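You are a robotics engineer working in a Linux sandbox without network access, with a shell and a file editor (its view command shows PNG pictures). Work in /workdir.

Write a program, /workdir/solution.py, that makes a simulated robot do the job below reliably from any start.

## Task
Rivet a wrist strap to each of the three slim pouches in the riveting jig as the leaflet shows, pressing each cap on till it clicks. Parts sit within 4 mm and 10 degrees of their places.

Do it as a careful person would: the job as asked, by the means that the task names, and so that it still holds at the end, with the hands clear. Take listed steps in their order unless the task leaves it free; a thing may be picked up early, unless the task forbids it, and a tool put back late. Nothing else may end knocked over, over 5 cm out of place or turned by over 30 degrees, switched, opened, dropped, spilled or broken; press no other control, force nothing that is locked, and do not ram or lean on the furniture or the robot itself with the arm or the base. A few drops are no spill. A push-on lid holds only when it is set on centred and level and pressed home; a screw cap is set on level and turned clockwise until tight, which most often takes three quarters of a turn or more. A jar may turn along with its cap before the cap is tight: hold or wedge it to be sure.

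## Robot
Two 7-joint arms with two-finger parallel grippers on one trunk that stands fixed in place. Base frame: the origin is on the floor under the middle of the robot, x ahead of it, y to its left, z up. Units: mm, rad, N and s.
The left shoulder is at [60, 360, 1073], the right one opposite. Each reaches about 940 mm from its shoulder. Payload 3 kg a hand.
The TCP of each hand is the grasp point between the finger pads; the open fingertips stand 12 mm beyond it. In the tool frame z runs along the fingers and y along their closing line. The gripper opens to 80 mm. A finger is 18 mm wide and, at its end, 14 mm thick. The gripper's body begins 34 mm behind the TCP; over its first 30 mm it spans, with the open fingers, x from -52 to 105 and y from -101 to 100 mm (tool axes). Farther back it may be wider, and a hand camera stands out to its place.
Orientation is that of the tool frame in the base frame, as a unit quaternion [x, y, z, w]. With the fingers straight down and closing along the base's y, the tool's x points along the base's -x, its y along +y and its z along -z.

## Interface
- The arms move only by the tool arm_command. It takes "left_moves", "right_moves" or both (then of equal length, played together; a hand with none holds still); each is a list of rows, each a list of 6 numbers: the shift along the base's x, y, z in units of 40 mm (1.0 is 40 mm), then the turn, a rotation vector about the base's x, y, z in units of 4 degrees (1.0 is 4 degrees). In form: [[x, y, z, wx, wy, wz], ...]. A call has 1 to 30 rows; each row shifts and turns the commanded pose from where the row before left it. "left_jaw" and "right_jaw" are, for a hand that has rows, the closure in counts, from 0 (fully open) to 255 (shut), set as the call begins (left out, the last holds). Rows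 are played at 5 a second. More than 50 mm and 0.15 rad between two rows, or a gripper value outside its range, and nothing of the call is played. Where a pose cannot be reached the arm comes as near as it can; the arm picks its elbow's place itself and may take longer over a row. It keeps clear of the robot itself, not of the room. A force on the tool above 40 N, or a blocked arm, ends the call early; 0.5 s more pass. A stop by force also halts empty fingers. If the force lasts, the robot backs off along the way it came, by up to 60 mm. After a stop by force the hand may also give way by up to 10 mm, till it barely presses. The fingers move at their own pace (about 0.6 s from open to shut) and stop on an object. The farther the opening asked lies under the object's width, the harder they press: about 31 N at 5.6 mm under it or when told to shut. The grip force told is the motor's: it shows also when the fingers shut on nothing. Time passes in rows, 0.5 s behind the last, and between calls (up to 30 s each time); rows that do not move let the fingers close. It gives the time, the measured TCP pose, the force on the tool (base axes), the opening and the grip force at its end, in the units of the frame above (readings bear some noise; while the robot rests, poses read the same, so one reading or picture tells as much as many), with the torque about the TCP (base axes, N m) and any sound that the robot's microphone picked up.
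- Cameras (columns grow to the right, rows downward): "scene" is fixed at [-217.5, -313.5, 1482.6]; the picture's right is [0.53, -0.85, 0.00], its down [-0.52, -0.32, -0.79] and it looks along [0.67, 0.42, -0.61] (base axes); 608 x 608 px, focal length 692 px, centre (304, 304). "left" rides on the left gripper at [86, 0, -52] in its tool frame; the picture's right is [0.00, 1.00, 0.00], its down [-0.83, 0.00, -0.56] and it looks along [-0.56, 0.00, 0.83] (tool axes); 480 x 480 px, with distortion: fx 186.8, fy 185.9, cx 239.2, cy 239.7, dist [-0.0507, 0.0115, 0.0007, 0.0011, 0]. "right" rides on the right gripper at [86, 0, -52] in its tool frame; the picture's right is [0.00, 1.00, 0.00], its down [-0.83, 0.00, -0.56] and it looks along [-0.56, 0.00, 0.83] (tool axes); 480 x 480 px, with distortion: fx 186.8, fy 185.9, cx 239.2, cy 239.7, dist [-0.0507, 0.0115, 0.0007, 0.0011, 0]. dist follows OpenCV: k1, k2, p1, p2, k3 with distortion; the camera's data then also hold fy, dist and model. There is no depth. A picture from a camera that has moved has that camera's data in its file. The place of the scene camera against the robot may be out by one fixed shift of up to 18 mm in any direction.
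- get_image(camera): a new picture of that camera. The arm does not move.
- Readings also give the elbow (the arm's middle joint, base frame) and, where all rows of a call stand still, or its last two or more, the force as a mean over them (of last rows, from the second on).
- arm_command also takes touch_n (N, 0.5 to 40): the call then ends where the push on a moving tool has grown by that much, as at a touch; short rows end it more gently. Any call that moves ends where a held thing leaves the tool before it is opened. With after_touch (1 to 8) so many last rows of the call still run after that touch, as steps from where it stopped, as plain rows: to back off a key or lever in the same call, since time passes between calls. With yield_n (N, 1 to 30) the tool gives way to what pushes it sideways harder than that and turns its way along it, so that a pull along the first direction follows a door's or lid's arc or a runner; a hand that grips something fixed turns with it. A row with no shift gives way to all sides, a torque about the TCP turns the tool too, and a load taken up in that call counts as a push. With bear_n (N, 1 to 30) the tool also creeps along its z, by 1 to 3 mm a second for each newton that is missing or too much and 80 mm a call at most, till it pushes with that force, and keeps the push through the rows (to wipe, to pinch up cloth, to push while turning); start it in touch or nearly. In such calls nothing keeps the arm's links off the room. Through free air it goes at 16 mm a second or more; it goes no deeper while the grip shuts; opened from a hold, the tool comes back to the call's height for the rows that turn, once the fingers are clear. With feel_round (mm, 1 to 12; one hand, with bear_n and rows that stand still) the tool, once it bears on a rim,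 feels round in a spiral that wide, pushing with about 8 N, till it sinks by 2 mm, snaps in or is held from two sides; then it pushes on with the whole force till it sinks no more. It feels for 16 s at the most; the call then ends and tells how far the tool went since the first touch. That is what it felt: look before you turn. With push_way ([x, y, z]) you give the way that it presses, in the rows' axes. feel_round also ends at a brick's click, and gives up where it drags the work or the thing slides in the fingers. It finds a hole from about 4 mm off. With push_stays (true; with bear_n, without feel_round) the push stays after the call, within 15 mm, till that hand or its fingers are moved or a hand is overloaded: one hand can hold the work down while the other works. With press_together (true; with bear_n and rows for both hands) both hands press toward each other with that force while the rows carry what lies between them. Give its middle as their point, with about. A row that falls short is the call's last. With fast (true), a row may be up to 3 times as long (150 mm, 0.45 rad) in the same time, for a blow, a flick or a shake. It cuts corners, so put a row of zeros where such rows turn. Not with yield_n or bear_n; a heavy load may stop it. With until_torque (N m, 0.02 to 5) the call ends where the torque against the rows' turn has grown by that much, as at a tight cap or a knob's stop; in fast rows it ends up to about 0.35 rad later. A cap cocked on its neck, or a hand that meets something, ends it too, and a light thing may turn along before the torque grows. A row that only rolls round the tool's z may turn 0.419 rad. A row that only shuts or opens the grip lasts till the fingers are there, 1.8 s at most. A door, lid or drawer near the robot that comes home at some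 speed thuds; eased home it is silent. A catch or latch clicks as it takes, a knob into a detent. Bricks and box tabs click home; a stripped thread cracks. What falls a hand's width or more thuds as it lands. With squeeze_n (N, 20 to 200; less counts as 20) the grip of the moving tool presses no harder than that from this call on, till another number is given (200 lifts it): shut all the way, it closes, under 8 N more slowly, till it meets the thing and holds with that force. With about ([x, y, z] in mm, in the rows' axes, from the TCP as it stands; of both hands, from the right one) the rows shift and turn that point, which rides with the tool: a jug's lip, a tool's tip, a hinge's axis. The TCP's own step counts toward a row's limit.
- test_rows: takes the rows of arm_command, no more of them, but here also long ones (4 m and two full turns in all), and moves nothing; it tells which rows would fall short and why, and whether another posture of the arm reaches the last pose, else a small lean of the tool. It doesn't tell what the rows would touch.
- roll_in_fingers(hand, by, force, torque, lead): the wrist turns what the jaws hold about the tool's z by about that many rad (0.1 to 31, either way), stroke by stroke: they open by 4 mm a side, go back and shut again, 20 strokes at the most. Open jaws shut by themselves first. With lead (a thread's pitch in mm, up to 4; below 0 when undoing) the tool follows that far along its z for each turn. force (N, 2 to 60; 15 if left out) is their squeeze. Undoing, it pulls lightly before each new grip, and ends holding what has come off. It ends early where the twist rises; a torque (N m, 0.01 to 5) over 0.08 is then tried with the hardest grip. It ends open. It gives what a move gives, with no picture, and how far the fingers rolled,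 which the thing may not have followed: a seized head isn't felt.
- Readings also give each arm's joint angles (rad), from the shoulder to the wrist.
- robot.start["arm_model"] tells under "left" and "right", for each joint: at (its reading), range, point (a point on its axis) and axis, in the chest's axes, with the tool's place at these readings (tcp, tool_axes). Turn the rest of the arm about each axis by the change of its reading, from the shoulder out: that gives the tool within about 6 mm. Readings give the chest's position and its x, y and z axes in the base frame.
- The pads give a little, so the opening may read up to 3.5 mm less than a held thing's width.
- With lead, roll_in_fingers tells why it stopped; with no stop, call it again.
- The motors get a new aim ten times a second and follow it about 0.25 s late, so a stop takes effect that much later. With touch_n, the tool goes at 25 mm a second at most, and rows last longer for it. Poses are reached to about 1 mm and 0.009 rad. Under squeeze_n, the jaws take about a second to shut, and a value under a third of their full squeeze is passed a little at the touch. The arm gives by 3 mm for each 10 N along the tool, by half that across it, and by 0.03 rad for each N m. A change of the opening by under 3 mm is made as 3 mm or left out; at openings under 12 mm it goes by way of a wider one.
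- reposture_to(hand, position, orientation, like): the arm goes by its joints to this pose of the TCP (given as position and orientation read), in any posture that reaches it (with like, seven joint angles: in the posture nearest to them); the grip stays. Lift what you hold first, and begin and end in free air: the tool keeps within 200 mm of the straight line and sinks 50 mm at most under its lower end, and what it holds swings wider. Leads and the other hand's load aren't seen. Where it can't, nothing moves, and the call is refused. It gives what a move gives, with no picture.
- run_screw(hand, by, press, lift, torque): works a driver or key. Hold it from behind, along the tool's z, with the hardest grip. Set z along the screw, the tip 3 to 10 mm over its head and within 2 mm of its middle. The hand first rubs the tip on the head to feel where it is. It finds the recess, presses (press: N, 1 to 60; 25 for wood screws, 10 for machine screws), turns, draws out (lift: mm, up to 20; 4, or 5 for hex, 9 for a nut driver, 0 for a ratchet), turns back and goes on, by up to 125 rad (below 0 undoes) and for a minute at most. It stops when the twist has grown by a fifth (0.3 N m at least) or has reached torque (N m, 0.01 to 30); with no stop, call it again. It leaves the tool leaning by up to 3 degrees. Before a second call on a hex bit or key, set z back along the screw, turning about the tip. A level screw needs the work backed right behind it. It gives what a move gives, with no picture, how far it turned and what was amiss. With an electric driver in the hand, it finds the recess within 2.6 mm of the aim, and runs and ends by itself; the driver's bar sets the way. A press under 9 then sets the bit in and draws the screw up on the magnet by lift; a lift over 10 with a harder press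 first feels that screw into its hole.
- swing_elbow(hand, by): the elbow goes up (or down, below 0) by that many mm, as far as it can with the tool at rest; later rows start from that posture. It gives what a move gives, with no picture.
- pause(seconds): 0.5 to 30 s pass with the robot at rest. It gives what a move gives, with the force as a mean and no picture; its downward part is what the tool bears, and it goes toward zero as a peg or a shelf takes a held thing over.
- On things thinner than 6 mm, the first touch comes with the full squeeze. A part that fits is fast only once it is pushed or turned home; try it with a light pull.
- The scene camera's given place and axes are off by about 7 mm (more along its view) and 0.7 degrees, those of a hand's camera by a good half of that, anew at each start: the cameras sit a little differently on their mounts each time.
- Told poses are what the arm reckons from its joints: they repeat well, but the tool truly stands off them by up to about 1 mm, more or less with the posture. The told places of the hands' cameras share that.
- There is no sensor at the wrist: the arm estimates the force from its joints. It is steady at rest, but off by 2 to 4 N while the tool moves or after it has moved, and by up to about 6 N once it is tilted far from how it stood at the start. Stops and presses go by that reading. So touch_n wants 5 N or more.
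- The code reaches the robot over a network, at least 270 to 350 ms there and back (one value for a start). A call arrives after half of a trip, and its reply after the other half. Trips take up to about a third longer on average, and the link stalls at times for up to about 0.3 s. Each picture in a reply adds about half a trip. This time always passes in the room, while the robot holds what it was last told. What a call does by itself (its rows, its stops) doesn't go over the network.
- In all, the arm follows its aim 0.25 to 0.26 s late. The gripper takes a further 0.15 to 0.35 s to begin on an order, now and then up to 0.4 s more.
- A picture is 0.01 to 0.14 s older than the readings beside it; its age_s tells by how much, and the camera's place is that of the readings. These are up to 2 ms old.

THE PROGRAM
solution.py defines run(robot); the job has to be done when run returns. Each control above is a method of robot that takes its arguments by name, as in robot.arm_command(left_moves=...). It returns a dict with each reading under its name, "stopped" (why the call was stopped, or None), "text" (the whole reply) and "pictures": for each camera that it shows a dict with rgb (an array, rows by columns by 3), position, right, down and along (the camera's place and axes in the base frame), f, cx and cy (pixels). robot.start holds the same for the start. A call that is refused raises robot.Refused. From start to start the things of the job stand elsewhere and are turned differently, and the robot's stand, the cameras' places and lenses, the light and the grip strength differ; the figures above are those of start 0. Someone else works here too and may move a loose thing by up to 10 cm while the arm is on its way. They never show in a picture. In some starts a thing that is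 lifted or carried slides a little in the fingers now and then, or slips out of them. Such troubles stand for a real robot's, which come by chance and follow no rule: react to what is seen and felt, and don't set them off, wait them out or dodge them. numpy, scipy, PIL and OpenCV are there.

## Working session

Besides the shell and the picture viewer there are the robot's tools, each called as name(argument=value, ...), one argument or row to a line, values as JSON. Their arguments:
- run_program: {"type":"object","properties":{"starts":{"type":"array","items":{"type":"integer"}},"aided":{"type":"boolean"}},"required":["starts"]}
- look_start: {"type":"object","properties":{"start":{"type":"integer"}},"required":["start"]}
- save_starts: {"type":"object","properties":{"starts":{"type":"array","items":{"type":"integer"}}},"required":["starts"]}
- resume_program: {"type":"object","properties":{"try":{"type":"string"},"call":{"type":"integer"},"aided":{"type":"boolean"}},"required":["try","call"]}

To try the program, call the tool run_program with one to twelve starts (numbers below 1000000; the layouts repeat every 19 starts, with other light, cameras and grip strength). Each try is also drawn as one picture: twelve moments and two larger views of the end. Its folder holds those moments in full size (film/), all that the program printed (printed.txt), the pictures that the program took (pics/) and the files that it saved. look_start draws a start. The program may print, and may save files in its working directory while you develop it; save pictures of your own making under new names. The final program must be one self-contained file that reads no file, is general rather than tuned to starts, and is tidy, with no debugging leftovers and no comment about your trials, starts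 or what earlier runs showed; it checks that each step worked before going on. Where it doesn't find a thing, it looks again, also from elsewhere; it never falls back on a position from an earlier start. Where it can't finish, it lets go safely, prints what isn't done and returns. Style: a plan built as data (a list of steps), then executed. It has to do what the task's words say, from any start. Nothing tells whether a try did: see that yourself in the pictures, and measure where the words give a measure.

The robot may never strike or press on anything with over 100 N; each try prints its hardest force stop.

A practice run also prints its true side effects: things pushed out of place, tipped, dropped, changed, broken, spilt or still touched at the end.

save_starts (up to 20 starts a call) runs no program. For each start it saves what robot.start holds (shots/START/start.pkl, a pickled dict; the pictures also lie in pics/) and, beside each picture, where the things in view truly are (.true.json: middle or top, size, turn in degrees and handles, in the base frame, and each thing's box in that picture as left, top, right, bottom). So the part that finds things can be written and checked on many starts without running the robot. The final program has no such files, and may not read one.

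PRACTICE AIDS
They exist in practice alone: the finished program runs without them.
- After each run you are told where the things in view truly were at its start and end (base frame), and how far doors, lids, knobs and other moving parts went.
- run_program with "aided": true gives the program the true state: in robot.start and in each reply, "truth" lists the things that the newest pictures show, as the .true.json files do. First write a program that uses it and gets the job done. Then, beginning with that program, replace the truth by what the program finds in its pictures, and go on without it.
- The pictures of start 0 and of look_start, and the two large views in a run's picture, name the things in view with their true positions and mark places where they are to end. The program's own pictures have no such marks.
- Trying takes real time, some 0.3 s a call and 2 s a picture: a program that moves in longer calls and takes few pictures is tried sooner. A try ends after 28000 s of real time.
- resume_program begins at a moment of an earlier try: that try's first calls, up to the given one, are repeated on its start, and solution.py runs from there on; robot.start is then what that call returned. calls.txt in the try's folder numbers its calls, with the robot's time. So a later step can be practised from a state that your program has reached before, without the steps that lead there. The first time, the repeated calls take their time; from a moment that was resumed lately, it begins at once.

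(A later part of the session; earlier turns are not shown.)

```bash
cd /workdir && cat src/f_finding.py
```

```text
# ---------------------------------------------------------------- finding things

STEEL_TINT = (-0.01, -0.055)


def tints(view):
    """Logarithms of red and blue against green, with the gripper's grey body as neutral."""
    logs = np.log(view.smooth + 4)
    tint = np.dstack([logs[..., 0] - logs[..., 1], logs[..., 2] - logs[..., 1]])
    return tint - np.median(tint[-25:].reshape(-1, 2), axis=0)


def redness(view):
    """How much redder than the green table top each pixel is."""
    red = tints(view)[..., 0]
    return red - np.percentile(red[view.hidden == 0], 15)


def darkness(view, width):
    """Logarithm of how much darker each pixel is than what surrounds things of this many pixels."""
    green = np.log(cv2.GaussianBlur(view.rgb[..., 1], (0, 0), 1.0) + 4)
    return cv2.morphologyEx(green, cv2.MORPH_BLACKHAT, np.ones((width, width), np.uint8))


def lightness(view):
    """Logarithm of each pixel's brightness against the picture's usual one."""
    logs = np.log(view.smooth[..., 1] + 4)
    return soft(logs - np.median(logs[view.hidden == 0]), -1, 1)


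def pouch_colour(view):
    """Dark, and neither as green as the table nor as brown as the jig."""
    return np.min([soft(darkness(view, 121), 0.2, 0.6), soft(redness(view), 0.03, 0.1), soft(tints(view)[..., 1], -0.065, 0.015)], axis=0)


def shine(view):
    """How much each pixel looks like steel: grey without being dark, or a small glint; more so at an edge."""
    grey = soft(np.linalg.norm(tints(view) - STEEL_TINT, axis=-1), 0.12, 0.04)
    logs = np.log(view.smooth + 4)
    glint = logs[..., 1] - np.log(cv2.medianBlur(view.smooth[..., 1].astype(np.uint8), 21) + 4.0)
    edge = np.hypot(cv2.Sobel(logs, -1, 1, 0), cv2.Sobel(logs, -1, 0, 1)).max(-1)
    return np.minimum(np.maximum(grey, soft(glint, 0.1, 0.4)), soft(darkness(view, 41), 0.75, 0.45)) + np.tanh(edge / 0.32)


def soft(values, low, high):
    """From -1 at `low` to 1 at `high`."""
    return np.clip(2 * (values - low) / (high - low) - 1, -1, 1).astype(np.float32)


class Chart:
    """A level grid of cells, onto which pictures are laid as if seen from straight above."""

    def __init__(self, base, xs, ys, z, cell):
        self.cell = cell
        xs, ys = np.arange(*xs, cell), np.arange(*ys, cell)
        self.points = apply(base, np.stack([*np.meshgrid(xs, ys, indexing='ij'), np.full((len(xs), len(ys)), z)], -1))
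        self.yaw = yaw_of(base)

    def lay(self, view, image, jig=None):
        """The image's value at each cell, and how finely the picture shows the cell (0: not at all)."""
        seen = apply(inverse(view.camera), self.points)
        uv = view.pixels(seen)
        shown = view.shows(uv) & (np.hypot(seen[..., 0], seen[..., 1]) < 2 * seen[..., 2])
        if jig is not None:
            shown &= ~behind_leaflet(view.camera[:3, 3], self.points, jig)
        reach = np.linalg.norm(seen, axis=-1)
        return sample(image, uv), shown * (view.camera[2, 3] - self.points[..., 2]) * (200 / reach) ** 3 / 200

    def merge(self, views, feature, jig=None, doubt=1e-3, unseen=0):
        laid = [self.lay(view, feature(view), jig) for view in views] + [(unseen, doubt)]
        return (sum(value * weight for value, weight in laid) / sum(weight for _, weight in laid)).astype(np.float32)

    def kernel(self, patches, yaw):
        """Patches are (low corner, high corner, value); later ones cover earlier ones."""
        half = int(max(np.hypot(*np.abs([low, high]).max(0)) for low, high, _ in patches) / self.cell) + 1
        steps = np.arange(-half, half + 1) * self.cell
        local = np.stack(np.meshgrid(steps, steps, indexing='ij'), -1) @ turn(0, 0, yaw)[:2, :2]
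        kernel = np.zeros(local.shape[:2], np.float32)
        for low, high, value in patches:
            kernel[((local >= low) & (local <= high)).all(-1)] = value
        for sign in (1, -1):
            kernel[kernel * sign > 0] /= 2 * max(abs(kernel[kernel * sign > 0].sum()), 1)
        return kernel

    def match(self, values, patches, yaws):
        """For each cell the best agreement (up to 1) with a pattern centred there, and its yaw."""
        stack = np.stack([cv2.filter2D(values, -1, self.kernel(patches, yaw), borderType=cv2.BORDER_CONSTANT) for yaw in yaws])
        return stack.max(0), np.asarray(yaws)[stack.argmax(0)]

    def peaks(self, score, least, spacing, yaws=None):
        """The best places in falling order."""
        score, found = score.copy(), []
        while score.max() > least and len(found) < 12:
            cell = np.unravel_index(score.argmax(), score.shape)
            place = self.points[cell]
            found.append(Found(level(*place, self.yaw + (0 if yaws is None else yaws[cell])), float(score[cell])))
            score[np.linalg.norm(self.points - place, axis=-1) < spacing] = -np.inf
        return found


def behind_leaflet(eye, points, jig):
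    local = inverse(jig @ LEAFLET)
    eye, points = apply(local, eye), apply(local, points)
    share = eye[0] / np.minimum(eye[0] - points[..., 0], -1e-6)
    crossing = eye[1] + share * (points[..., 1] - eye[1])
    return (points[..., 0] > -5) & (np.minimum(np.abs(crossing), np.abs(points[..., 1]) - 3) < LEAFLET_HALF + 5)


def spot_jig(view):
    chart = Chart(np.eye(4), (150, 1000), (-550, 850), TABLE_ABOUT + PLATE[2], 3.0)
    x, y, _ = PLATE
    patches = [((-x - 25, -y - 15), (x - 10, y + 15), -1), ((-x, -y), (x, y), 1)]
    score, yaws = chart.match(chart.merge([view], lambda v: soft(redness(v), 0.05, 0.17)), patches, span(-15, 15, 3))
    return [Found(found.frame @ level(0, 0, -PLATE[2]), found.support) for found in chart.peaks(score, 0.55, 200, yaws)]


def spot_board(views, jig):
    chart = Chart(jig, (-300, 300), (-650, -100), BOARD[2], 2.5)
    x, y, _ = BOARD
    patches = [((-x - 12, -y - 12), (x + 12, y + 12), -1), ((-x, -y), (x, y), 1)]
    patches += [((TAB_X - 12, row - 9), (TAB_X + 9, row + 9), -1) for row in BOARD_ROWS]
    values = chart.merge(views, lambda v: soft(redness(v), 0.12, 0.24), jig)
    score, yaws = chart.match(values, patches, span(-60, 60, 3))
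    return [Found(found.frame @ level(0, 0, -BOARD[2]), found.support) for found in chart.peaks(score, 0.5, 200, yaws)]


def spot_pouches(views, room):
    """Frames at the pouches' middles; which end has the flap is left open."""
    chart = Chart(room.jig, *TABLE_TOP, 16.0, 2.5)
    x, y = (np.subtract(POUCH_HIGH, POUCH_LOW) / 2)[:2]
    patches = [((-x - 10, -y - 10), (x + 10, y + 10), -1), ((-x, -y), (x, y), 1)]
    score, yaws = chart.match(chart.merge(views, pouch_colour, room.jig), patches, span(-90, 86, 4))
    return [Found(found.frame @ level(0, 0, -16), found.support) for found in chart.peaks(score, 0.45, 45, yaws)]


def tabs_near(view, views, base, reach):
    """Tabs whose bright stud on its dark band shows in one picture within reach of a frame; all the pictures give their height."""
    def rear_shape(eye):
        outline = lying_tab_shape(eye)
        return outline[outline[:, 0] < -12]

    chart = Chart(base, (-reach - 50, reach + 50), (-reach - 50, reach + 50), 0, 1.5)
    patches = [((x - half, -2.6), (x + half, 2.6), sign) for x, half, sign in ((0, 2.6, 1), (-9.5, 3.5, -1), (9.5, 3.5, -1), (42.5, 3.5, -1))]
    score, yaws = chart.match(chart.merge([view], lightness), patches, span(0, 350, 10))
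    score[np.linalg.norm(chart.points - base[:3, 3], axis=-1) > reach] = 0
    for stud, _ in chart.peaks(score, 0.25, 14, yaws)[:3]:
        ray = stud[:3, 3] - view.camera[:3, 3]
        near_views = best_views(views, stud[:3, 3], 3) or [view]
        for pitch in (0, 14, -14):
            guesses = (stud @ level(0, 0, 0, yaw + end) @ frame(axes=turn(0, pitch, 0)) @ level(-TAB_STUD, 0, -5.3)
                       for yaw in span(-15, 15, 3) for end in (0, 180))
            guess = ranked(best_shift(near_views, rear_shape, guess, span(-18, 30, 2)[:, None] * ray / ray[2]) for guess in guesses)[0]
            found = locate(near_views, lying_tab_shape, guess.frame, (1.5, 1.5, 3, 8, 8, 3), 0, (4, 3, 2, 1.5, 1.5))
            yield Found(found.frame, found.support - 0.03 * (pitch != 0))


def spot_tabs(views, room):
    """Frames at the studs of tabs that are not known yet."""
    known = [piece for part in room.parts if part.kind != 'pouch' for piece in part.solid[:2]]
    spots = []
    for found in ranked(found for view in views for found in tabs_near(view.without(known), views, level(*view.camera[:2, 3], room.table + 20), 180)):
        stud = level(*apply(found.frame, (TAB_STUD, 0, 0)))
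        if found.support > 0.25 and all(apart(stud[:3, 3], spot.frame[:3, 3]) > 12 for spot in spots):
            spots.append(Found(stud, found.support))
    return spots


def spot_steel(views, room, feature=shine):
    """Places where something small and steely lies that is not a known thing."""
    chart = Chart(room.jig, (-215, 225), TABLE_TOP[1], 0.0, 1.5)
    chart.points[..., 2] = room.floor(chart.points) + 4
    views = [view.without(room.fixtures()) for view in views]
    values = chart.merge(views, feature, room.jig, 0.02, -1)
    middle = chart.match(values, [((-4.6, -4.6), (4.6, 4.6), 1)], [0])[0]
    around = np.sort([chart.match(values, [((8.5, -4), (14, 4), 1)], [yaw])[0] for yaw in span(0, 330, 30)], axis=0)
    return [Found(found.frame @ level(0, 0, -4), found.support) for found in chart.peaks(middle - around[-3:].mean(0), 0.2, 14)]


def spot_caps(views, room):
    return spot_steel(views, room, lambda view: shine(view) + lightness(view))


# Standing, leaning and lying: the lean, the azimuths to try, the fit's spread, and how much less to trust it.
POST_POSTURES = ((0, [0], FLAT, 0),
                 (40, span(0, 340, 20), (1.5, 1.5, 1.5, 10, 10, FIXED), 0.08),
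                 (109, span(0, 345, 15), (0.5, 1.5, 1.5, 10, FIXED, FIXED), 0))


def resting_post(place, lean, azimuth):
    """Frame of a post with its middle over a place on the floor and its stem leaning toward an azimuth."""
    axes = turn(0, 0, azimuth) @ turn(0, lean, 0)
    lowest = apply(frame(axes=axes), [(6, 0, 0), (6, 0, POST_HEAD), (2, 0, POST_LENGTH)])[:, 2].min()
    return frame(place - axes[:, 2] * (4, 4, 0) - (0, 0, lowest), axes)


def best_views(views, place, count):
    """The views that show a place from nearest by."""
    ring = place + 9 * circle((0, 0, 0.5), 1, ANY, 6)[:, :3]
    clear = [view for view in views if view.shows(view.project(ring)).all() and apply(inverse(view.camera), place)[2] > 20]
    return sorted(clear, key=lambda view: np.linalg.norm(view.camera[:3, 3] - place))[:count]


def settle_post(views, guess):
    """How a post near this place on the floor stands, leans or lies."""
    shifts = grid(span(-4, 4, 1), span(-4, 4, 1), [0])
    results = []
    for lean, azimuths, spread, doubt in POST_POSTURES:
        for posed, score in ranked(best_shift(views, post_shape, resting_post(guess[:3, 3], lean, azimuth), shifts) for azimuth in azimuths)[:3]:
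            found = locate(views, post_shape, posed, spread, 0, (2, 1.5, 1.5))
            if not lean or lean_of(found.frame) > 25:
                results.append((score + found.support + (0 if lean else 0.1), Found(found.frame, found.support - doubt)))
    return max(results, key=lambda entry: entry[0])[1]


def cup_is_empty(view, anvil):
    """An empty cup is darker than the anvil's top round it; a post's head is not."""
    def brightness(*radii):
        points = np.vstack([circle((0, 0, 0), radius, ANY, 16)[:, :3] for radius in radii])
        return np.median(sample(view.smooth, view.project(apply(anvil, points))[None]))
    return brightness(3.2, 4.0, 4.8) < 0.83 * brightness(7.5, 8.8)


def settle_pouch(views, guess):
    """How a pouch lies whose middle is near this frame. Its height and lean take two pictures."""
    free = len(views) > 1
    shifts = grid(span(-12, 12, 1.5), span(-12, 12, 1.5), span(-9, 33, 3) if free else [0])
    results = []
    for yaw in (0, 180):
        end = best_shift(views, pouch_shape, guess @ level(0, 0, 0, yaw) @ level(-POUCH_MIDDLE[0], -POUCH_MIDDLE[1], 0), shifts)
        end = locate(views, pouch_shape, end.frame, (3, 3, 3, 3, 4, 4) if free else FLAT_TURNING, 0, (5, 4, 3, 2, 1.5, 1.5))
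        results.append(locate(views, flap_shape, end.frame, (0.5, 0.5, FIXED, FIXED, FIXED, 0.5), 0, (1.5,)))
    return ranked(results)[0]


def settle_tab(views, guess):
    """How a tab lies whose stud is near this frame."""
    return ranked([Found(guess, 0.0), *(found for view in views for found in tabs_near(view, views, guess @ level(0, 0, 5), 20))])[0]


def settle_cap(views, guess):
    """How a cap near this place on the floor lies: upright unless another way fits clearly better."""
    free = len(views) > 1
    shifts = grid(span(-6, 6, 1), span(-6, 6, 1), span(-10, 12, 2) if free else [0])
    results = [locate(views, dome_shape, best_shift(views, dome_shape, guess, shifts).frame, (1.5, 1.5, 1.5, 3, 3, FIXED) if free else FLAT)]
    middle = apply(results[0].frame, (0, 0, 4))
    shifts = grid(span(-3, 3, 1), span(-3, 3, 1), span(-3, 3, 1.5))
    for lean, azimuths in ((90, span(0, 340, 20)), (150, span(0, 300, 60))):
        guesses = (frame(middle, turn(0, 0, azimuth) @ turn(0, lean, 0)) @ level(0, 0, -3.3) for azimuth in azimuths)
        for posed, _ in ranked(best_shift(views, toppled_cap_shape, guess, shifts) for guess in guesses)[:2 * free]:
            found = locate(views, toppled_cap_shape, posed, (1.5, 1.5, 1.5, 15, 15, FIXED), 0, (2, 2, 1.5, 1.5))
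            results.append(Found(found.frame, found.support - 0.05))
    return ranked(results)[0]
```

```bash
cd /workdir && cat src/g_grips.py
```

```text
# ---------------------------------------------------------------- grips

Grip = namedtuple('Grip', 'pose opening width grade')
Grip.__doc__ = """A way to take a part, with the jaws' opening before and their width on it. `grade`
tells how often the part has then to be set down and taken anew before it can go into the jig."""

YAWS = sorted(span(-120, 120, 10), key=abs)
TILTS = (-30.0, 48.0)
STEM_WIDTH, HEAD_WIDTH, CAP_WIDTH, POUCH_WIDTH = 3.4, 11.0, 11.7, 46.5
# Where along a tab it can be held, how far askew, and its width there.
TAB_HOLDS = ((-1, 0, 20.8), (6, 0, 20.8), (-8, 0, 20.8), (-1, 36, 22), (-1, -36, 22), (TAB_RING, 0, 17), (TAB_STUD, 0, 7.5))


def righting_grips(middle, azimuth, width):
    """Across a small round part that leans toward an azimuth, with the hand leaning so that it can stand it up."""
    yield Grip(pose_at(middle, (-5, 0, 8.7), azimuth, 45), 24, width, 1)
    yield Grip(pose_at(middle, (3, 0, 9.3), azimuth + 180, -28), 24, width, 1)


def post_grips(place):
    """By the stem; in a corner, with one finger sweeping it in. A lying post is stood up, or else first moved into the open."""
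    lean, azimuth = lean_of(place), heading(place[:3, 2])
    head, stem, tip = apply(place, [(0, 0, 2), (0, 0, POST_HEAD + 1), (0, 0, POST_LENGTH)])
    if lean < 10:
        for yaw in YAWS:
            yield Grip(pose_at(stem, (5, 0, FINGERTIP), yaw), 20, STEM_WIDTH, 0)
        for along, aside, tilt, yaw in itertools.product((0, -5), (0, 15, -15, 34, -34), (-5, -10, -20), span(-40, 40, 5)):
            yield Grip(pose_at(stem, (along, aside, FINGERTIP + 1), yaw, tilt), min(OPEN, 20 + 2 * abs(aside)), STEM_WIDTH, 1)
    elif lean < 70:
        for side, tilt in itertools.product((1, -1), (0, 10, 20, 30)):
            above_head = apply(place, (0, 0, POST_HEAD + 1 + abs(lean - tilt) / 10))
            yield Grip(pose_at(above_head, (side * (4 - tilt / 5), 0, FINGERTIP), azimuth + 90 - 90 * side, side * tilt), 22, STEM_WIDTH, 1)
    else:
        yield from righting_grips(head, azimuth, HEAD_WIDTH)
        under = np.r_[tip[:2], bottom(placed(place, SOLIDS['post']))]
        for askew, half_turn in itertools.product((0, 10, -10, 20, -20, 30, -30), (0, 180)):
            yield Grip(pose_at(under, (0, 0, FINGERTIP + 1), azimuth + half_turn + askew), 18 + abs(askew) / 10, STEM_WIDTH, 2)


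def pouch_grips(place):
    """Across the body; for the jig, from the flap's end, where the camera sees the hole."""
    for height, tilt, along, half_turn in itertools.product((15, 19), (0, -20, 20, 40), (55, 75, 95, 35, 115, 25), (0, 180)):
        pose = pose_at(apply(place, (along, POUCH_MIDDLE[1], height + abs(tilt) / 15)), (0, 0, 0), yaw_of(place) + half_turn, tilt)
        yield Grip(pose, 53 + height, POUCH_WIDTH, int((height, tilt, along, half_turn) != (15, 0, 55, 0) or lean_of(place) > 1))


def tab_grips(place):
    """Across the head; where there is no room for that, askew or by the ring or the band."""
    for (along, askew, width), spare, half_turn in itertools.product(TAB_HOLDS, (11, 6.5), (0, 180)):
        pose = pose_at(apply(place, (along, 0, 0)), (0, 0, FINGERTIP + 0.6), yaw_of(place) + askew + half_turn)
        yield Grip(pose, width + spare, width, int((along, askew, half_turn) != (-1, 0, 0) or lean_of(place) > 9))


def cap_grips(place):
    """By its rim. A toppled cap is stood up, in two goes if it lies on its dome, or else first moved into the open."""
    lean, azimuth, middle = lean_of(place), heading(place[:3, 2]), apply(place, (0, 0, 2.4))
    if lean < 50:
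        for tilt, rise, yaw in itertools.product((0, -15), (0, 2), YAWS):
            pose = pose_at(place[:3, 3], (0, 0, FINGERTIP + 0.8 + rise - tilt / 8), yaw, tilt)
            yield Grip(pose, 26 + rise, CAP_WIDTH, int(any((tilt, rise, lean > 1))))
    else:
        for yaw in [azimuth] if lean < 150 else span(0, 345, 15):
            yield from righting_grips(middle, yaw, CAP_WIDTH)
        for yaw in azimuth + span(0, 270, 90):
            yield Grip(pose_at(middle, (0, 0, FINGERTIP - 3.5), yaw), 24, CAP_WIDTH, 2)


Kind = namedtuple('Kind', 'spot mark settle views height backs least shape spread grips centre')
Kind.__doc__ = """How a part is found: `spot` gives places where its `mark` may be, and `settle` its frame from so
many `views`, taken from this `height` and these distances, at `least` with this support. How it is measured from
nearby: its `shape` and the `spread` of the fit. How it is taken: its `grips`, which bring its `centre` midway
between the fingers."""
NEAR_FIRST, FAR_FIRST = (15, 70, 110, 150), (70, 100, 45, 150, 15)
KINDS = {
    'post': Kind(spot_steel, (0, 0, 4), settle_post, 3, 105, NEAR_FIRST, 0.5, post_shape, FLAT, post_grips, (0, 0, 8)),
    'pouch': Kind(spot_pouches, (*POUCH_MIDDLE, 0), settle_pouch, 2, 150, FAR_FIRST, 0.5,
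                  pouch_shape, FLAT_TURNING, pouch_grips, (*POUCH_MIDDLE, 0)),
    'tab': Kind(spot_tabs, (TAB_STUD, 0, 0), settle_tab, 2, 120, NEAR_FIRST, 0.32, lying_tab_shape, FLAT_TURNING, tab_grips, (0, 0, 0)),
    'cap': Kind(spot_caps, (0, 0, 2.4), settle_cap, 3, 105, NEAR_FIRST, 0.55, cap_shape, FLAT, cap_grips, (0, 0, 2.4)),
}


def footprint(part):
    """A level frame under a part's mark, at the height of its underside."""
    return level(*apply(part.frame, KINDS[part.kind].mark)[:2], bottom(part.solid[:2]), yaw_of(part.frame))


def lay(room, part, place):
    """Note where a part was seen. If it lies nearly level, or nearly on the floor, it is taken to do so exactly."""
    part.frame = place
    if lean_of(place) < (12 if part.kind == 'cap' else 5):
        middle = apply(place, (*KINDS[part.kind].centre[:2], 0))
        floor = float(room.floor(middle, part))
        part.frame = level(*place[:2, 3], floor if -3.5 < middle[2] - floor < 2.5 else middle[2], yaw_of(place))


def wound(hand, pose):
    """The pose with its yaw counted the way that the wrist can turn."""
    middle = heading(pose[:2] - hand.shoulder[:2]) - 45 * hand.side
    return np.r_[pose[:3], middle + wrap(pose[3] - middle), pose[4]]


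def choose_grip(room, part, hands, able, limit=math.inf, spent=()):
    """The easiest hand and grip for a part, or None. Only the `able` hands reach its place in the
    jig. Setting the part down once counts 10 toward the limit, a tight place up to 20."""
    options = []
    for rank, hand in enumerate(hands):
        grips = [grip._replace(pose=wound(hand, grip.pose), grade=max(grip.grade, int(hand not in able)))
                 for grip in KINDS[part.kind].grips(part.frame) if 10 * grip.grade < limit]
        gaps = room.gaps(hand, [grip.pose for grip in grips], 40, only_tall=True) if grips else []
        for grip, gap in zip(grips, gaps):
            effort = (10 * grip.grade + 1.2 * max(0, 20 - gap) + 0.05 * max(0, 80 - reach_margin(hand, grip.pose)) + rank
                      + 0.01 * (abs(grip.pose[3]) + abs(grip.pose[4])) + 0.1 * abs(grip.opening - grips[0].opening)
                      + 8 * sum(hand is used and np.abs(grip.pose - pose).max() < 8 for used, pose in spent))
            if effort < limit and gap > 2.5:
                options.append((effort, hand, grip))
    for _, hand, grip in sorted(options, key=lambda option: option[0]):
        if room.allows(hand, grip.pose, grip.opening, (), part, tall=2.5):
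            return hand, grip
    return None


def choose_slide(room, part, hands, able):
    """For a part that has no room round it: a hand, a pose with the shut fingers on its top, and
    a shift that slides it to where it can be taken; else None."""
    start, others = part.frame, room.things(but=part)
    frames, halves = (np.array(column) for column in zip(*placed(level(0, 0, 2) @ start, SOLIDS[part.kind][:2])))
    top = np.r_[apply(start, KINDS[part.kind].centre)[:2], frames[0, 2, 3] + halves[0, 2] - 2]
    for distance, azimuth in itertools.product((15, 30, 50), yaw_of(start) + span(0, 330, 30)):
        shift = np.r_[turn(0, 0, azimuth)[:2, 0] * distance, 0, 0, 0]
        gaps = separation(np.array([frame(share * shift[:3]) @ frames for share in span(0, 1, 0.2)]), halves, others)
        part.frame = frame(shift[:3]) @ start
        better = gaps.min() > min(gaps[0] - 0.5, 0) and choose_grip(room, part, hands, able)
        part.frame = start
        for hand, yaw, ahead in itertools.product(hands, (0, 90, -90, 180), (0, 4, 8)) if better else ():
            pose = wound(hand, pose_at(top + ahead * unit(shift[:3]), (0, 0, FINGERTIP), yaw_of(start) + yaw))
            if all(room.allows(hand, pose + share * shift, 0, (), part, tall=5, low=1) for share in (0, 0.5, 1)):
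                return hand, pose, shift
    return None


def level_tilt(held):
    """The tilt that comes nearest to making a held part upright."""
    return float(np.clip(math.degrees(math.atan2(held[0, 2], -held[2, 2])), *TILTS))


def is_free(room, part, place):
    """Whether a part could lie at this place on the table, well apart from the other things."""
    pieces = placed(place, SOLIDS[part.kind])
    points = np.vstack([apply(inverse(room.jig) @ middle, corners(-half, half))[:, :2] for middle, half in pieces])
    low, high = np.transpose(TABLE_TOP)
    frames, halves = (np.array(column) for column in zip(*pieces))
    return (points > low + 25).all() and (points < high - 25).all() and separation(frames[None], halves, room.things(but=part))[0] > 25


def choose_rest(room, hand, hands, able):
    """A pose that sets the held part down where it can be taken in a better grip, and its frame there."""
    part, held, grip, load = hand.part, hand.held, hand.grip, hand.load[:2]
    tilt = level_tilt(held) if grip.grade < 2 else grip.pose[4]
    height = room.table - bottom(placed(tool_frame((0, 0, 0, 0, tilt)), hand_solid(grip.opening) + load))
    twist = yaw_of(tool_frame((0, 0, 0, 0, tilt)) @ held)
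    yaws = sorted(span(-180, 165, 15), key=lambda yaw: yaw ** 2 + wrap(yaw + twist) ** 2)
    spots = sorted(apply(room.jig, grid(span(-170, 50, 20), span(-430, 610, 20), [0])), key=lambda spot: apart(spot, hand.pose))
    for choosy, spot, yaw in itertools.product((True, False), spots, yaws):
        pose = wound(hand, np.r_[spot[:2], height, yaw, tilt])
        rest = tool_frame(pose) @ held
        if grip.grade < 2:
            rest = level(*rest[:2, 3], room.table, yaw_of(rest))
        if reach_margin(hand, pose) > 40 and is_free(room, part, rest) and room.allows(hand, raised(pose, 8), grip.opening, load, part, low=8):
            before, part.frame = part.frame, rest
            better = choose_grip(room, part, hands, able, 10 * max(grip.grade - 1, 0) + 4)
            part.frame = before
            if better or not choosy:
                return pose, rest
    raise Trouble(f'no free spot for the {part.kind}')
```

```bash
cd /workdir && cat src/h_job.py src/y_plan.py
```

```text
# ---------------------------------------------------------------- the work

PARKED = (330.0, 560.0, 1000.0)
OVERVIEWS = ((380, 165), (380, 400), (380, -80))
CALIBRATION_VIEWS = (((-85, 0, 200), 0, 0), ((-60, 30, 120), -30, 15), ((-110, -30, 110), 30, 0))
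LEFT_VIEWS = ((-110, 260, 280), (-110, 460, 280))
RIGHT_VIEWS = ((-190, -60, 170), (-180, -240, 170), (-180, -410, 170), (0, -410, 170), (0, -260, 170))
LIKELY = 0.4
SWEEPS = 3
FIRM = 6.5
PROBES = np.array([turn(0, 0, 137.5 * k) @ (0.5 * math.sqrt(k), 0, 0) for k in range(10)])
GLINT_SHIFT = np.array([0.4, 0.2])

Fitting = namedtuple('Fitting', 'seat lookout swoop shape spread doubt least edge snug stride rounds rise seen play')
Fitting.__doc__ = """How a part goes into the jig, where its `seat` is this high over the table. It is held at
`lookout` from there, which it comes down to from `swoop` higher, and measured by its `shape`, with this `spread`,
this `doubt` of its height and at `least` this support. Off centre it lands on an `edge` this high over the seat;
within `snug` it is in. `stride` scales the probes, of which there are so many `rounds`. The open fingers
`rise`; then it must be `seen` with this support within `play` of its place."""
FITTINGS = {
    'post': Fitting(CUP_FLOOR, (0, 0, 23), 0, lambda eye, opening: head_shape(eye), FLAT, 1.0, 0.3,
                    2.5, 1.5, 1.6, 3, 25, 0.35, 1.5),
    'pouch': Fitting(PLATE[2], (17, 0, 29), 0, gripped_flap_shape, (2, 1, 0.7, FIXED, 1, 1.5), 0.01, 0.55,
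                     12.5, 3.0, 1.0, 1, 30, 0.35, 2.5),
    'tab': Fitting(PLATE[2] + FLAP_TOP, (0, -20, 22), 18, lambda eye, opening: tab_shape(eye), (1, 1, FIXED, FIXED, 4, 2), 0.4, 0.35,
                   8.7, 2.5, 1.0, 3, 25, 0.2, 2.5),
    'cap': Fitting(CAP_RESTING, (4, 0, 18), 0, lambda eye, opening: gripped_cap_shape(eye), FLAT, 0.5, 0.5,
                   2.8, 1.2, 1.0, 3, 16, 0.6, 2.0),
}


def parked(hand):
    return np.array([PARKED[0], PARKED[1] * hand.side, PARKED[2], 0, 0])


class Job:
    """The steps of the plan and what they share. `done` holds the results of the steps so far."""

    def __init__(self, robot):
        self.left, self.right = self.hands = Hand(robot, 'left'), Hand(robot, 'right')
        self.active, self.room = None, None
        self.done, self.clicks_before = {}, {}
        self.lost, self.unsure, self.sweeps = [], [], Counter()

    @property
    def clicks(self):
        return self.left.clicks + self.right.clicks

    # ------------------------------------------------------------ moving

    def park(self, hand):
        goal = parked(hand)
        if self.room:
            self.follow(hand, self.room.route(hand, goal, hand.opening, hand.load, hand.part))
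        else:
            x, y, z, yaw, tilt = hand.pose
            hand.go((min(x, 380), y, max(z, PARKED[2]), yaw, tilt), goal)
        self.active = None

    def follow(self, hand, way, opening=None):
        """Go along a way; slowly, and minding any touch, where it runs close to the leaflet or the wall."""
        for goal in way:
            poses = np.linspace(hand.pose, goal, 2 + int(apart(hand.pose, goal) / 20))
            gaps = self.room.gaps(hand, poses, hand.opening, hand.load, only_tall=True)
            for tight, run in itertools.groupby(zip(np.minimum(gaps[:-1], gaps[1:]) < 16, poses[1:]), lambda piece: piece[0]):
                options = {'step': 5, 'touch_n': 10} if tight else {'step': 20 if hand.part else 45}
                hand.go(list(run)[-1][1], opening=opening, **options)

    def travel(self, hand, goal, opening=None):
        """Go to a pose, with the other hand out of the way. An arm that has wound itself up is unwound."""
        if self.active not in (None, hand):
            self.park(self.active)
        for last in (False, True):
            if hand.twisted:
                self.park(hand)
                hand.untwist()
            self.active = hand
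            try:
                return self.follow(hand, self.room.route(hand, goal, max(hand.opening, opening or 0), hand.load, hand.part), opening)
            except Trouble:
                if last or hand.dropped or not hand.twisted:
                    raise

    def hands_for(self, place):
        """Both hands, the handier one first."""
        return sorted(self.hands, key=lambda hand: apart(hand.shoulder, place) - 120 * (hand is self.active))

    def anvil(self, station):
        return self.room.jig @ level(ANVIL_X, ANVIL_YS[station], ANVIL_TOP)

    def able(self, station):
        """The hands that can work at a station."""
        return [hand for hand in self.hands if reach_margin(hand, np.r_[apply(self.anvil(station), (70, 0, 0)), 0, 0]) > 25]

    # ------------------------------------------------------------ looking

    def find_jig(self):
        for hand in self.hands:
            self.park(hand)
        for x, y in OVERVIEWS:
            self.left.go((x, y, PARKED[2], 0, 0))
            view = self.left.look()
            view.mount = NOMINAL_MOUNT @ nudge(locate_fingers(view).x)
            for found in spot_jig(view):
                self.room, self.active = Room(found.frame), self.left
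                return
        raise Trouble('the jig is not in sight')

    def calibrate_camera(self, name):
        """The left hand also fixes the jig's place; the right one is then made to agree with it."""
        hand, views = getattr(self, name), []
        for (x, y, z), yaw, tilt in CALIBRATION_VIEWS:
            place = apply(self.room.jig, (x, y * hand.side - 70 * (hand is self.right), z))
            self.travel(hand, camera_pose(place, yaw * hand.side, tilt), OPEN)
            views.append(hand.look())
        found = calibrate(hand, views, views, self.room.jig)
        note('calibrated', name, found.frame[:3, 3], found.support)
        if found.support < 0.45:
            raise Trouble(f'the {name} camera does not make out the jig')
        if hand is self.left:
            self.room.jig = found.frame
        else:
            shift = self.room.jig[:3, 3] - found.frame[:3, 3]
            hand.offset, hand.bias = hand.offset + shift, hand.bias + shift

    def look_over(self, places):
        """Pictures from above these places, or from as near to them as a hand gets."""
        views = []
        for place in places:
            for back, hand in itertools.product((0, 40, 80, 120, 160), self.hands_for(place)):
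                pose = camera_pose(place - (back, 0, 0), 0)
                if self.room.allows(hand, pose, OPEN, tall=25):
                    self.travel(hand, pose, OPEN)
                    views.append(hand.look())
                    break
        return views

    def look_closely(self, place, height, backs, count):
        """Up to so many pictures of a place, each from another side."""
        for hand in self.hands_for(place):
            poses, rays = [], []
            for back, yaw in itertools.product(backs, (0, 45, -45, 90, -90, 20, -20)):
                ray = turn(0, 0, yaw) @ (-back, 0, height)
                pose = camera_pose(place + ray, yaw)
                if len(poses) < count and all(unit(ray) @ other < 0.9 for other in rays) \
                        and not behind_leaflet(place + ray, place, self.room.jig) and self.room.allows(hand, pose, 30, low=8):
                    poses.append(pose)
                    rays.append(unit(ray))
            if poses:
                break
        views = []
        for pose in poses:
            self.travel(hand, pose, 30)
            views.append(hand.look())
        return views

    def examine(self, name, guess, views=(), least=None):
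        """The frame of a part whose mark is near a guess, or None if there is none. Where the given
        pictures leave a doubt, closer ones are taken."""
        kind = KINDS[name]
        views = best_views(views, guess[:3, 3], 3)
        if len(views) > 1 and name == 'post':
            found = kind.settle(views, guess)
            if found.support > 0.6 and lean_of(found.frame) < 1:
                return found.frame
        views = self.look_closely(guess[:3, 3], kind.height, kind.backs, kind.views)
        found = kind.settle(views, guess) if views else Found(guess, 0)
        note('examined', name, guess[:3, 3], '->', found.frame[:3, 3], round(yaw_of(found.frame)), round(lean_of(found.frame)), found.support)
        return found.frame if found.support >= (least or kind.least) else None

    def missing(self, name):
        return max(0, len(ANVIL_YS) - sum(part.kind == name and not part.doubted for part in self.room.parts))

    def gather(self, name, views):
        """Examine what looks like a part of this kind in the pictures, till none is missing."""
        def is_new(mark):
            return all(apart(mark, footprint(part)[:3, 3]) > 8 for part in self.room.parts if part.kind == name)

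        for guess, _ in KINDS[name].spot(views, self.room)[:self.missing(name) + 6]:
            place = self.examine(name, guess, views) if self.missing(name) and is_new(guess[:3, 3]) else None
            if place is not None and is_new(apply(place, KINDS[name].mark)):
                self.room.parts.append(Part(name, place))
                lay(self.room, self.room.parts[-1], place)

    def find_pouches(self):
        self.gather('pouch', self.look_over(apply(self.room.jig, LEFT_VIEWS)))

    def find_small_parts(self):
        room = self.room
        views = self.look_over(apply(room.jig, RIGHT_VIEWS))
        for guess in spot_board(views, room.jig)[:room.board is None]:
            room.board = locate(views, board_shape, guess.frame, (3, 3, FIXED, FIXED, FIXED, 2), 0, (5, 4, 3, 2, 1.5)).frame
            for y in BOARD_ROWS:
                room.parts += [Part('tab', room.board @ level(TAB_X, y, TAB_Z)), Part('cap', room.board @ level(CAP_X, y, CAP_Z))]
        if room.board is None:
            raise Trouble('the board is not in sight')
        self.gather('post', views)

    def search(self, name, last=None):
        """Look for a part that is missing: round where it last was, then all over the table."""
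        height = 260 if name == 'pouch' else 170
        if self.missing(name) and last is not None:
            shifts = ((-110, 60), (-110, -60), (-10, -60), (-10, 60))
            self.gather(name, self.look_over(np.r_[last[:2] + shift, self.room.table + height] for shift in shifts))
        if self.missing(name) and self.sweeps[name] < SWEEPS:
            self.sweeps[name] += 1
            self.gather(name, self.look_over(apply(self.room.jig, [(x, y, height) for y in span(560, -400, -160) for x in (-180, 0)])))

    def lose(self, part):
        self.room.parts.remove(part)
        self.lost.append(part)

    def find_again(self, part, least=None):
        """Take a closer look at where a part should be. Tells whether it is there."""
        place = self.examine(part.kind, footprint(part), least=least)
        if place is None:
            self.lose(part)
        else:
            lay(self.room, part, place)
        return place is not None

    # ------------------------------------------------------------ handling

    def pick(self, part, hand, grip):
        """Look at the part once more from above the grip, then take it and lift it."""
        room, kind, before = self.room, KINDS[part.kind], part.frame
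        hover = room.way_out(hand, grip.pose, grip.opening, (), part)[-1]
        self.travel(hand, hover, grip.opening)
        upright = lean_of(part.frame) < 10
        found = locate([hand.look()], kind.shape, part.frame, kind.spread if upright else (0.7, 0.7, 0.7, FIXED, FIXED, FIXED), 4 * upright)
        if found.support >= LIKELY:
            part.frame = found.frame
        elif self.find_again(part) and apart(part.position, before[:3, 3]) < 3 and part.frame[:3, 2] @ before[:3, 2] > 0.97:
            part.frame = frame(part.position, before[:3, :3]) if part.kind in ('post', 'cap') else part.frame
            self.travel(hand, hover, grip.opening)
        else:
            raise Trouble(f'a {part.kind} was no longer where it had been')
        change = part.frame @ inverse(before)
        pose = np.r_[apply(change, grip.pose[:3])[:2], grip.pose[2], grip.pose[3] + yaw_of(change), grip.pose[4]]
        way = room.way_out(hand, pose, grip.opening, (), part)
        part.spent.append((hand, pose))
        part.doubted = len(part.spent) > 1
        if not way:
            raise Trouble(f'no room round the {part.kind}')
        hand.move(*way[::-1], step=5, touch_n=8)
        if np.linalg.norm(hand.pose[:3] - pose[:3]) > 2.5:
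            raise Trouble(f'the fingers met something beside the {part.kind}')
        hand.set_jaws(0 if part.kind == 'post' else grip.width - FIRM, 4)
        if abs(hand.opening - grip.width) > 2 + 0.03 * grip.width and not (grip.grade and max(2, grip.width - 4.5) < hand.opening < grip.width + 10):
            hand.set_jaws(grip.opening)
            self.follow(hand, way[1:])
            self.find_again(part)
            raise Trouble(f'the fingers did not get the {part.kind}')
        hand.take(part, grip, kind.centre)
        part.spent, part.doubted = [], False
        self.follow(hand, (room.way_out(hand, hand.pose, hand.opening, hand.load, part) or way)[1:])

    def release(self, hand, place, rise=25):
        """Open the fingers and draw them up from the part, which should now lie at this place."""
        part = hand.give_up()
        part.frame = place
        hand.set_jaws(hand.grip.opening + 2)
        hand.go(raised(hand.pose, rise), step=8)
        return part

    def set_down(self, hand, able):
        """Put what the hand holds on a free spot and see how it came to lie."""
        pose, rest = choose_rest(self.room, hand, self.hands_for(hand.pose), able)
        self.travel(hand, raised(pose, 25))
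        hand.move(raised(pose, -6), step=1.5, touch_n=6)
        self.find_again(self.release(hand, rest))

    def slide(self, part, hand, pose, shift):
        """Press on a part with the shut fingers and draw it along."""
        part.spent.append((hand, pose))
        self.travel(hand, raised(pose, 10), 0)
        hand.set_jaws(0)
        hand.move(raised(pose, -8), step=1.5, touch_n=5)
        hand.move(hand.pose + shift, step=3, bear_n=7)
        hand.go(raised(hand.pose, 20), step=8)
        part.frame = frame(shift[:3]) @ part.frame
        self.find_again(part)

    def loose(self, name, station, doubted=False):
        """The loose parts of a kind, the nearest to a station first; if some lie on the jig, only these."""
        parts = [part for part in self.room.parts if (part.kind, part.state, part.doubted) == (name, 'loose', doubted)]
        in_the_way = [part for part in parts if (np.abs(apply(inverse(self.room.jig), part.position)[:2]) < PLATE[:2]).all()]
        return sorted(in_the_way or parts, key=lambda part: apart(part.position, self.anvil(station)[:3, 3]))

    def choose(self, parts, station):
        """The part that is easiest to get for a station, with its hand and grip; else None."""
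        for limit, part in itertools.product((5, 15, math.inf), parts):
            choice = choose_grip(self.room, part, self.hands_for(part.position), self.able(station), limit, part.spent)
            if choice:
                return (part, *choice)
        return None

    def make_room(self, part, station):
        """Slide a part that cannot be taken where it lies, or else doubt it."""
        choice = part.kind != 'post' and len(part.spent) < 3 and choose_slide(self.room, part, self.hands_for(part.position), self.able(station))
        note('slide', part.kind, part.position, choice and choice[1:])
        if choice:
            self.slide(part, *choice)
        else:
            part.doubted = True

    def fetch(self, name, station):
        """Get a part of this kind into a hand, gripped as the jig needs it."""
        for _ in range(8):
            self.recover()
            if not self.loose(name, station):
                self.search(name)
            parts = self.loose(name, station)
            choice = self.choose(parts or self.loose(name, station, True), station)
            if choice:
                part, hand, grip = choice
                note('grip', name, part.position, hand.name, grip)
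                self.pick(part, hand, grip)
                if grip.grade == 0:
                    return hand
                self.set_down(hand, self.able(station))
            elif parts:
                self.make_room(parts[0], station)
            else:
                break
        raise Trouble(f'no {name} can be got at')

    def undo(self, name, station):
        """Note that a part has to be fitted anew."""
        part = self.done.pop((name, station))
        part.state = 'loose'
        self.unsure.append(part)

    def recover(self):
        """Clear up after trouble: put down what is still in the fingers and look for what is gone."""
        for hand in self.hands:
            if hand.dropped:
                self.lose(hand.give_up())
            elif hand.part:
                self.set_down(hand, self.hands)
        while self.unsure:
            self.find_again(self.unsure.pop())
        while self.lost:
            part = self.lost.pop()
            self.search(part.kind, footprint(part)[:3, 3])

    # ------------------------------------------------------------ assembling

    def over(self, hand, place):
        """The pose that brings the held part's origin to a place, square to the jig."""
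        twist = wrap(yaw_of(hand.tool @ hand.held) - hand.pose[3]) if hand.part.kind in ('pouch', 'tab') else 0
        return pose_at(place, hand.held[:3, 3], yaw_of(self.room.jig) - twist)

    def remeasure(self, hand, view, fitting, height_known):
        """Find in a picture how the part sits in the fingers. The picture gives only the line on
        which it lies; unless its height is known, take the point nearest to where it was thought to be."""
        guess = view.tool @ hand.held
        found = locate([view], lambda eye: fitting.shape(eye, view.opening), guess, fitting.spread, 3)
        if found.support < fitting.least:
            raise Trouble(f'the {hand.part.kind} does not sit in the fingers as it should')
        ray = found.frame[:3, 3] - view.camera[:3, 3]
        weighted = ray / np.square((0.5, 0.5, 0.01 if height_known else fitting.doubt))
        found.frame[:3, 3] -= ray * (weighted @ (found.frame - guess)[:3, 3]) / (weighted @ ray)
        hand.held = inverse(view.tool) @ found.frame

    def height_over(self, hand, place):
        """How far the held part, where the fingers have it, is above this height."""
        height = hand.pose[2] - inverse(hand.held)[2, 3] - place[2]
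        note('height', hand.part.kind, round(height, 1), 'off', apply(hand.tool, hand.held[:3, 3])[:2] - place[:2], hand.name)
        return height

    def thread(self, hand, seat, fitting):
        """Lower the held part to its seat; where it lands on an edge, try again close by. Tells whether
        it came down. If not, the touches have shown how high it sits in the fingers."""
        edge, heights = fitting.edge, []
        hand.go(self.over(hand, seat + (0, 0, edge + 8)), step=8)
        for probe in PROBES * fitting.stride:
            hand.go(self.over(hand, seat + probe + (0, 0, max([edge, *heights]) + 3)), step=2)
            hand.move(self.over(hand, seat + probe - (0, 0, 3)), step=1.2, touch_n=5)
            height = self.height_over(hand, seat)
            if fitting.snug <= height < edge - 4:
                hand.move(raised(hand.pose, -edge / 2), step=1, touch_n=7)
                height = self.height_over(hand, seat)
            if height < fitting.snug:
                return True
            heights.append(height)
            hand.go(raised(hand.pose, max(edge, *heights) + 3 - height), step=5)
        hand.go(raised(hand.pose, 8), step=5)
        hand.held[2, 3] += (np.median(heights) - edge) * (fitting.rounds > 1)
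        return False

    def leave(self, hand, place, fitting):
        """Let go of the held part and make sure that it lies in its place."""
        def in_place(found):
            return apart(found[:3, 3], place[:3, 3]) < fitting.play and lean_of(found) < 8 and (
                part.kind in ('post', 'cap') or abs(yaw_of(inverse(place) @ found)) < 6)

        part = self.release(hand, place, fitting.rise)
        found = locate([hand.look()], KINDS[part.kind].shape, place, KINDS[part.kind].spread)
        if not (found.support >= fitting.seen and in_place(found.frame) or self.find_again(part, fitting.seen) and in_place(part.frame)):
            raise Trouble(f'the {part.kind} does not lie in its place')
        part.state = 'fitted'
        return part

    def sight(self, view, name, station):
        """Where in a picture a station takes this part: the anvil's cup, or else the post."""
        anvil = self.anvil(station)
        if name == 'post':
            return locate([view], anvil_shape, anvil, FLAT, 3).frame[:2, 3]
        post = self.done['post', station].frame
        if name != 'pouch':
            low = PLATE[2] + FLAP_TOP + TAB_THICK * (name == 'cap') - CUP_FLOOR
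            found = locate([view], lambda eye: stem_shape(eye, low), post, (0.6, 0.6, FIXED, FIXED, FIXED, FIXED), 0, (2.5, 1.5, 1.5))
        elif cup_is_empty(view, anvil):
            self.undo('post', station)
            raise Trouble('the post is no longer in its anvil')
        else:
            found = locate([view], post_shape, post, FLAT)
        return found.frame[:2, 3] + GLINT_SHIFT

    def fit_part(self, name, station):
        """Fetch a part, measure it in the fingers and against the station, lower it there and leave it."""
        hand, fitting = self.fetch(name, station), FITTINGS[name]
        seat = np.r_[self.anvil(station)[:2, 3], self.room.table + fitting.seat]
        self.clicks_before[station] = self.clicks
        for count in range(fitting.rounds):
            self.travel(hand, self.over(hand, seat + fitting.lookout + (0, 0, fitting.swoop)))
            if fitting.swoop:
                hand.go(self.over(hand, seat + fitting.lookout), step=10)
            view = hand.look()
            seat[:2] = self.sight(view, name, station)
            self.remeasure(hand, view, fitting, count > 0)
            if self.thread(hand, seat, fitting):
                return self.leave(hand, level(*seat, yaw_of(self.room.jig)), fitting)
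        raise Trouble(f'the {name} does not go into its place')

    def press_cap(self, station):
        cap = self.done['cap', station]
        hand = [hand for hand in self.hands_for(cap.position) if hand in self.able(station)][0]
        top = pose_at(cap.position + (0, 0, CAP_PROFILE[-1][1]), (0, 0, FINGERTIP), yaw_of(self.room.jig))
        self.travel(hand, raised(top, 7), 0)
        hand.set_jaws(0)
        hand.move(raised(top, -4), step=1, touch_n=5)
        note('press touch', hand.pose[2] - self.room.table)
        pushed = 0.0
        while self.clicks == self.clicks_before[station] and pushed < 24 and hand.reading('force')[2] < 32:
            hand.send([(0, 0, -1.5 / 40, 0, 0, 0), STILL])
            pushed += 1.5
        note('pressed', self.clicks - self.clicks_before[station], pushed, hand.reading('force'))
        hand.send([(0, 0, (pushed + 16) / 160, 0, 0, 0)] * 4)
        if self.clicks == self.clicks_before[station]:
            self.undo('cap', station)
            raise Trouble('the cap did not click')

    def clear_hands(self):
        if self.active:
            self.park(self.active)


# ---------------------------------------------------------------- the plan

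Step = namedtuple('Step', 'key title action arguments needs')
Step.__doc__ = """`key` names the step's result; `needs` is the key of an earlier step."""
STATIONS = {2: 'left', 1: 'middle', 0: 'right'}
TRIES = 6


def fit_step(name, station, title, needs):
    return Step((name, station), title.format(STATIONS[station]), Job.fit_part, (name, station), needs)


PLAN = [
    Step('jig', 'find the jig', Job.find_jig, (), None),
    Step('left camera', 'calibrate the left camera', Job.calibrate_camera, ('left',), 'jig'),
    Step('pouches', 'find the pouches', Job.find_pouches, (), 'left camera'),
    Step('right camera', 'calibrate the right camera', Job.calibrate_camera, ('right',), 'pouches'),
    Step('small parts', 'find the posts, tabs and caps', Job.find_small_parts, (), 'right camera'),
    *[fit_step('post', n, 'set a post into the {} anvil', 'small parts') for n in STATIONS],
    *[fit_step('pouch', n, 'lay a pouch over the {} post', ('post', n)) for n in STATIONS],
    *[fit_step('tab', n, 'lay a strap tab over the {} post', ('pouch', n)) for n in STATIONS],
    *[step for n in STATIONS for step in (
        fit_step('cap', n, 'set a cap on the {} post', ('tab', n)),
        Step(('rivet', n), f'press the {STATIONS[n]} cap till it clicks', Job.press_cap, (n,), ('cap', n)))],
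    Step('clear', 'clear the hands', Job.clear_hands, (), None),
]


def next_step(job, failures):
    """The first step that can be done now. One that has failed three times waits for the others."""
    ready = [step for step in PLAN if step.key not in job.done and failures[step.key] < TRIES and step.needs in (None, *job.done)]
    return min(ready, key=lambda step: failures[step.key] // 3, default=None)


def attempt(job, robot, step):
    """Do a step; tells whether it worked."""
    job.done.pop('clear', None)
    try:
        job.recover()
        job.done[step.key] = step.action(job, *step.arguments)
    except (Trouble, robot.Refused, ValueError, cv2.error) as trouble:
        print(f'{step.title}: {trouble}')
    return step.key in job.done


def run(robot):
    job, failures = Job(robot), Counter()
    while step := next_step(job, failures):
        failures[step.key] += not attempt(job, robot, step)
    for hand in job.hands:
        hand.let_go()
    undone = [step.title for step in PLAN if step.key not in job.done]
    print('Not done: ' + '; '.join(undone) if undone else 'All three straps are riveted.')
```

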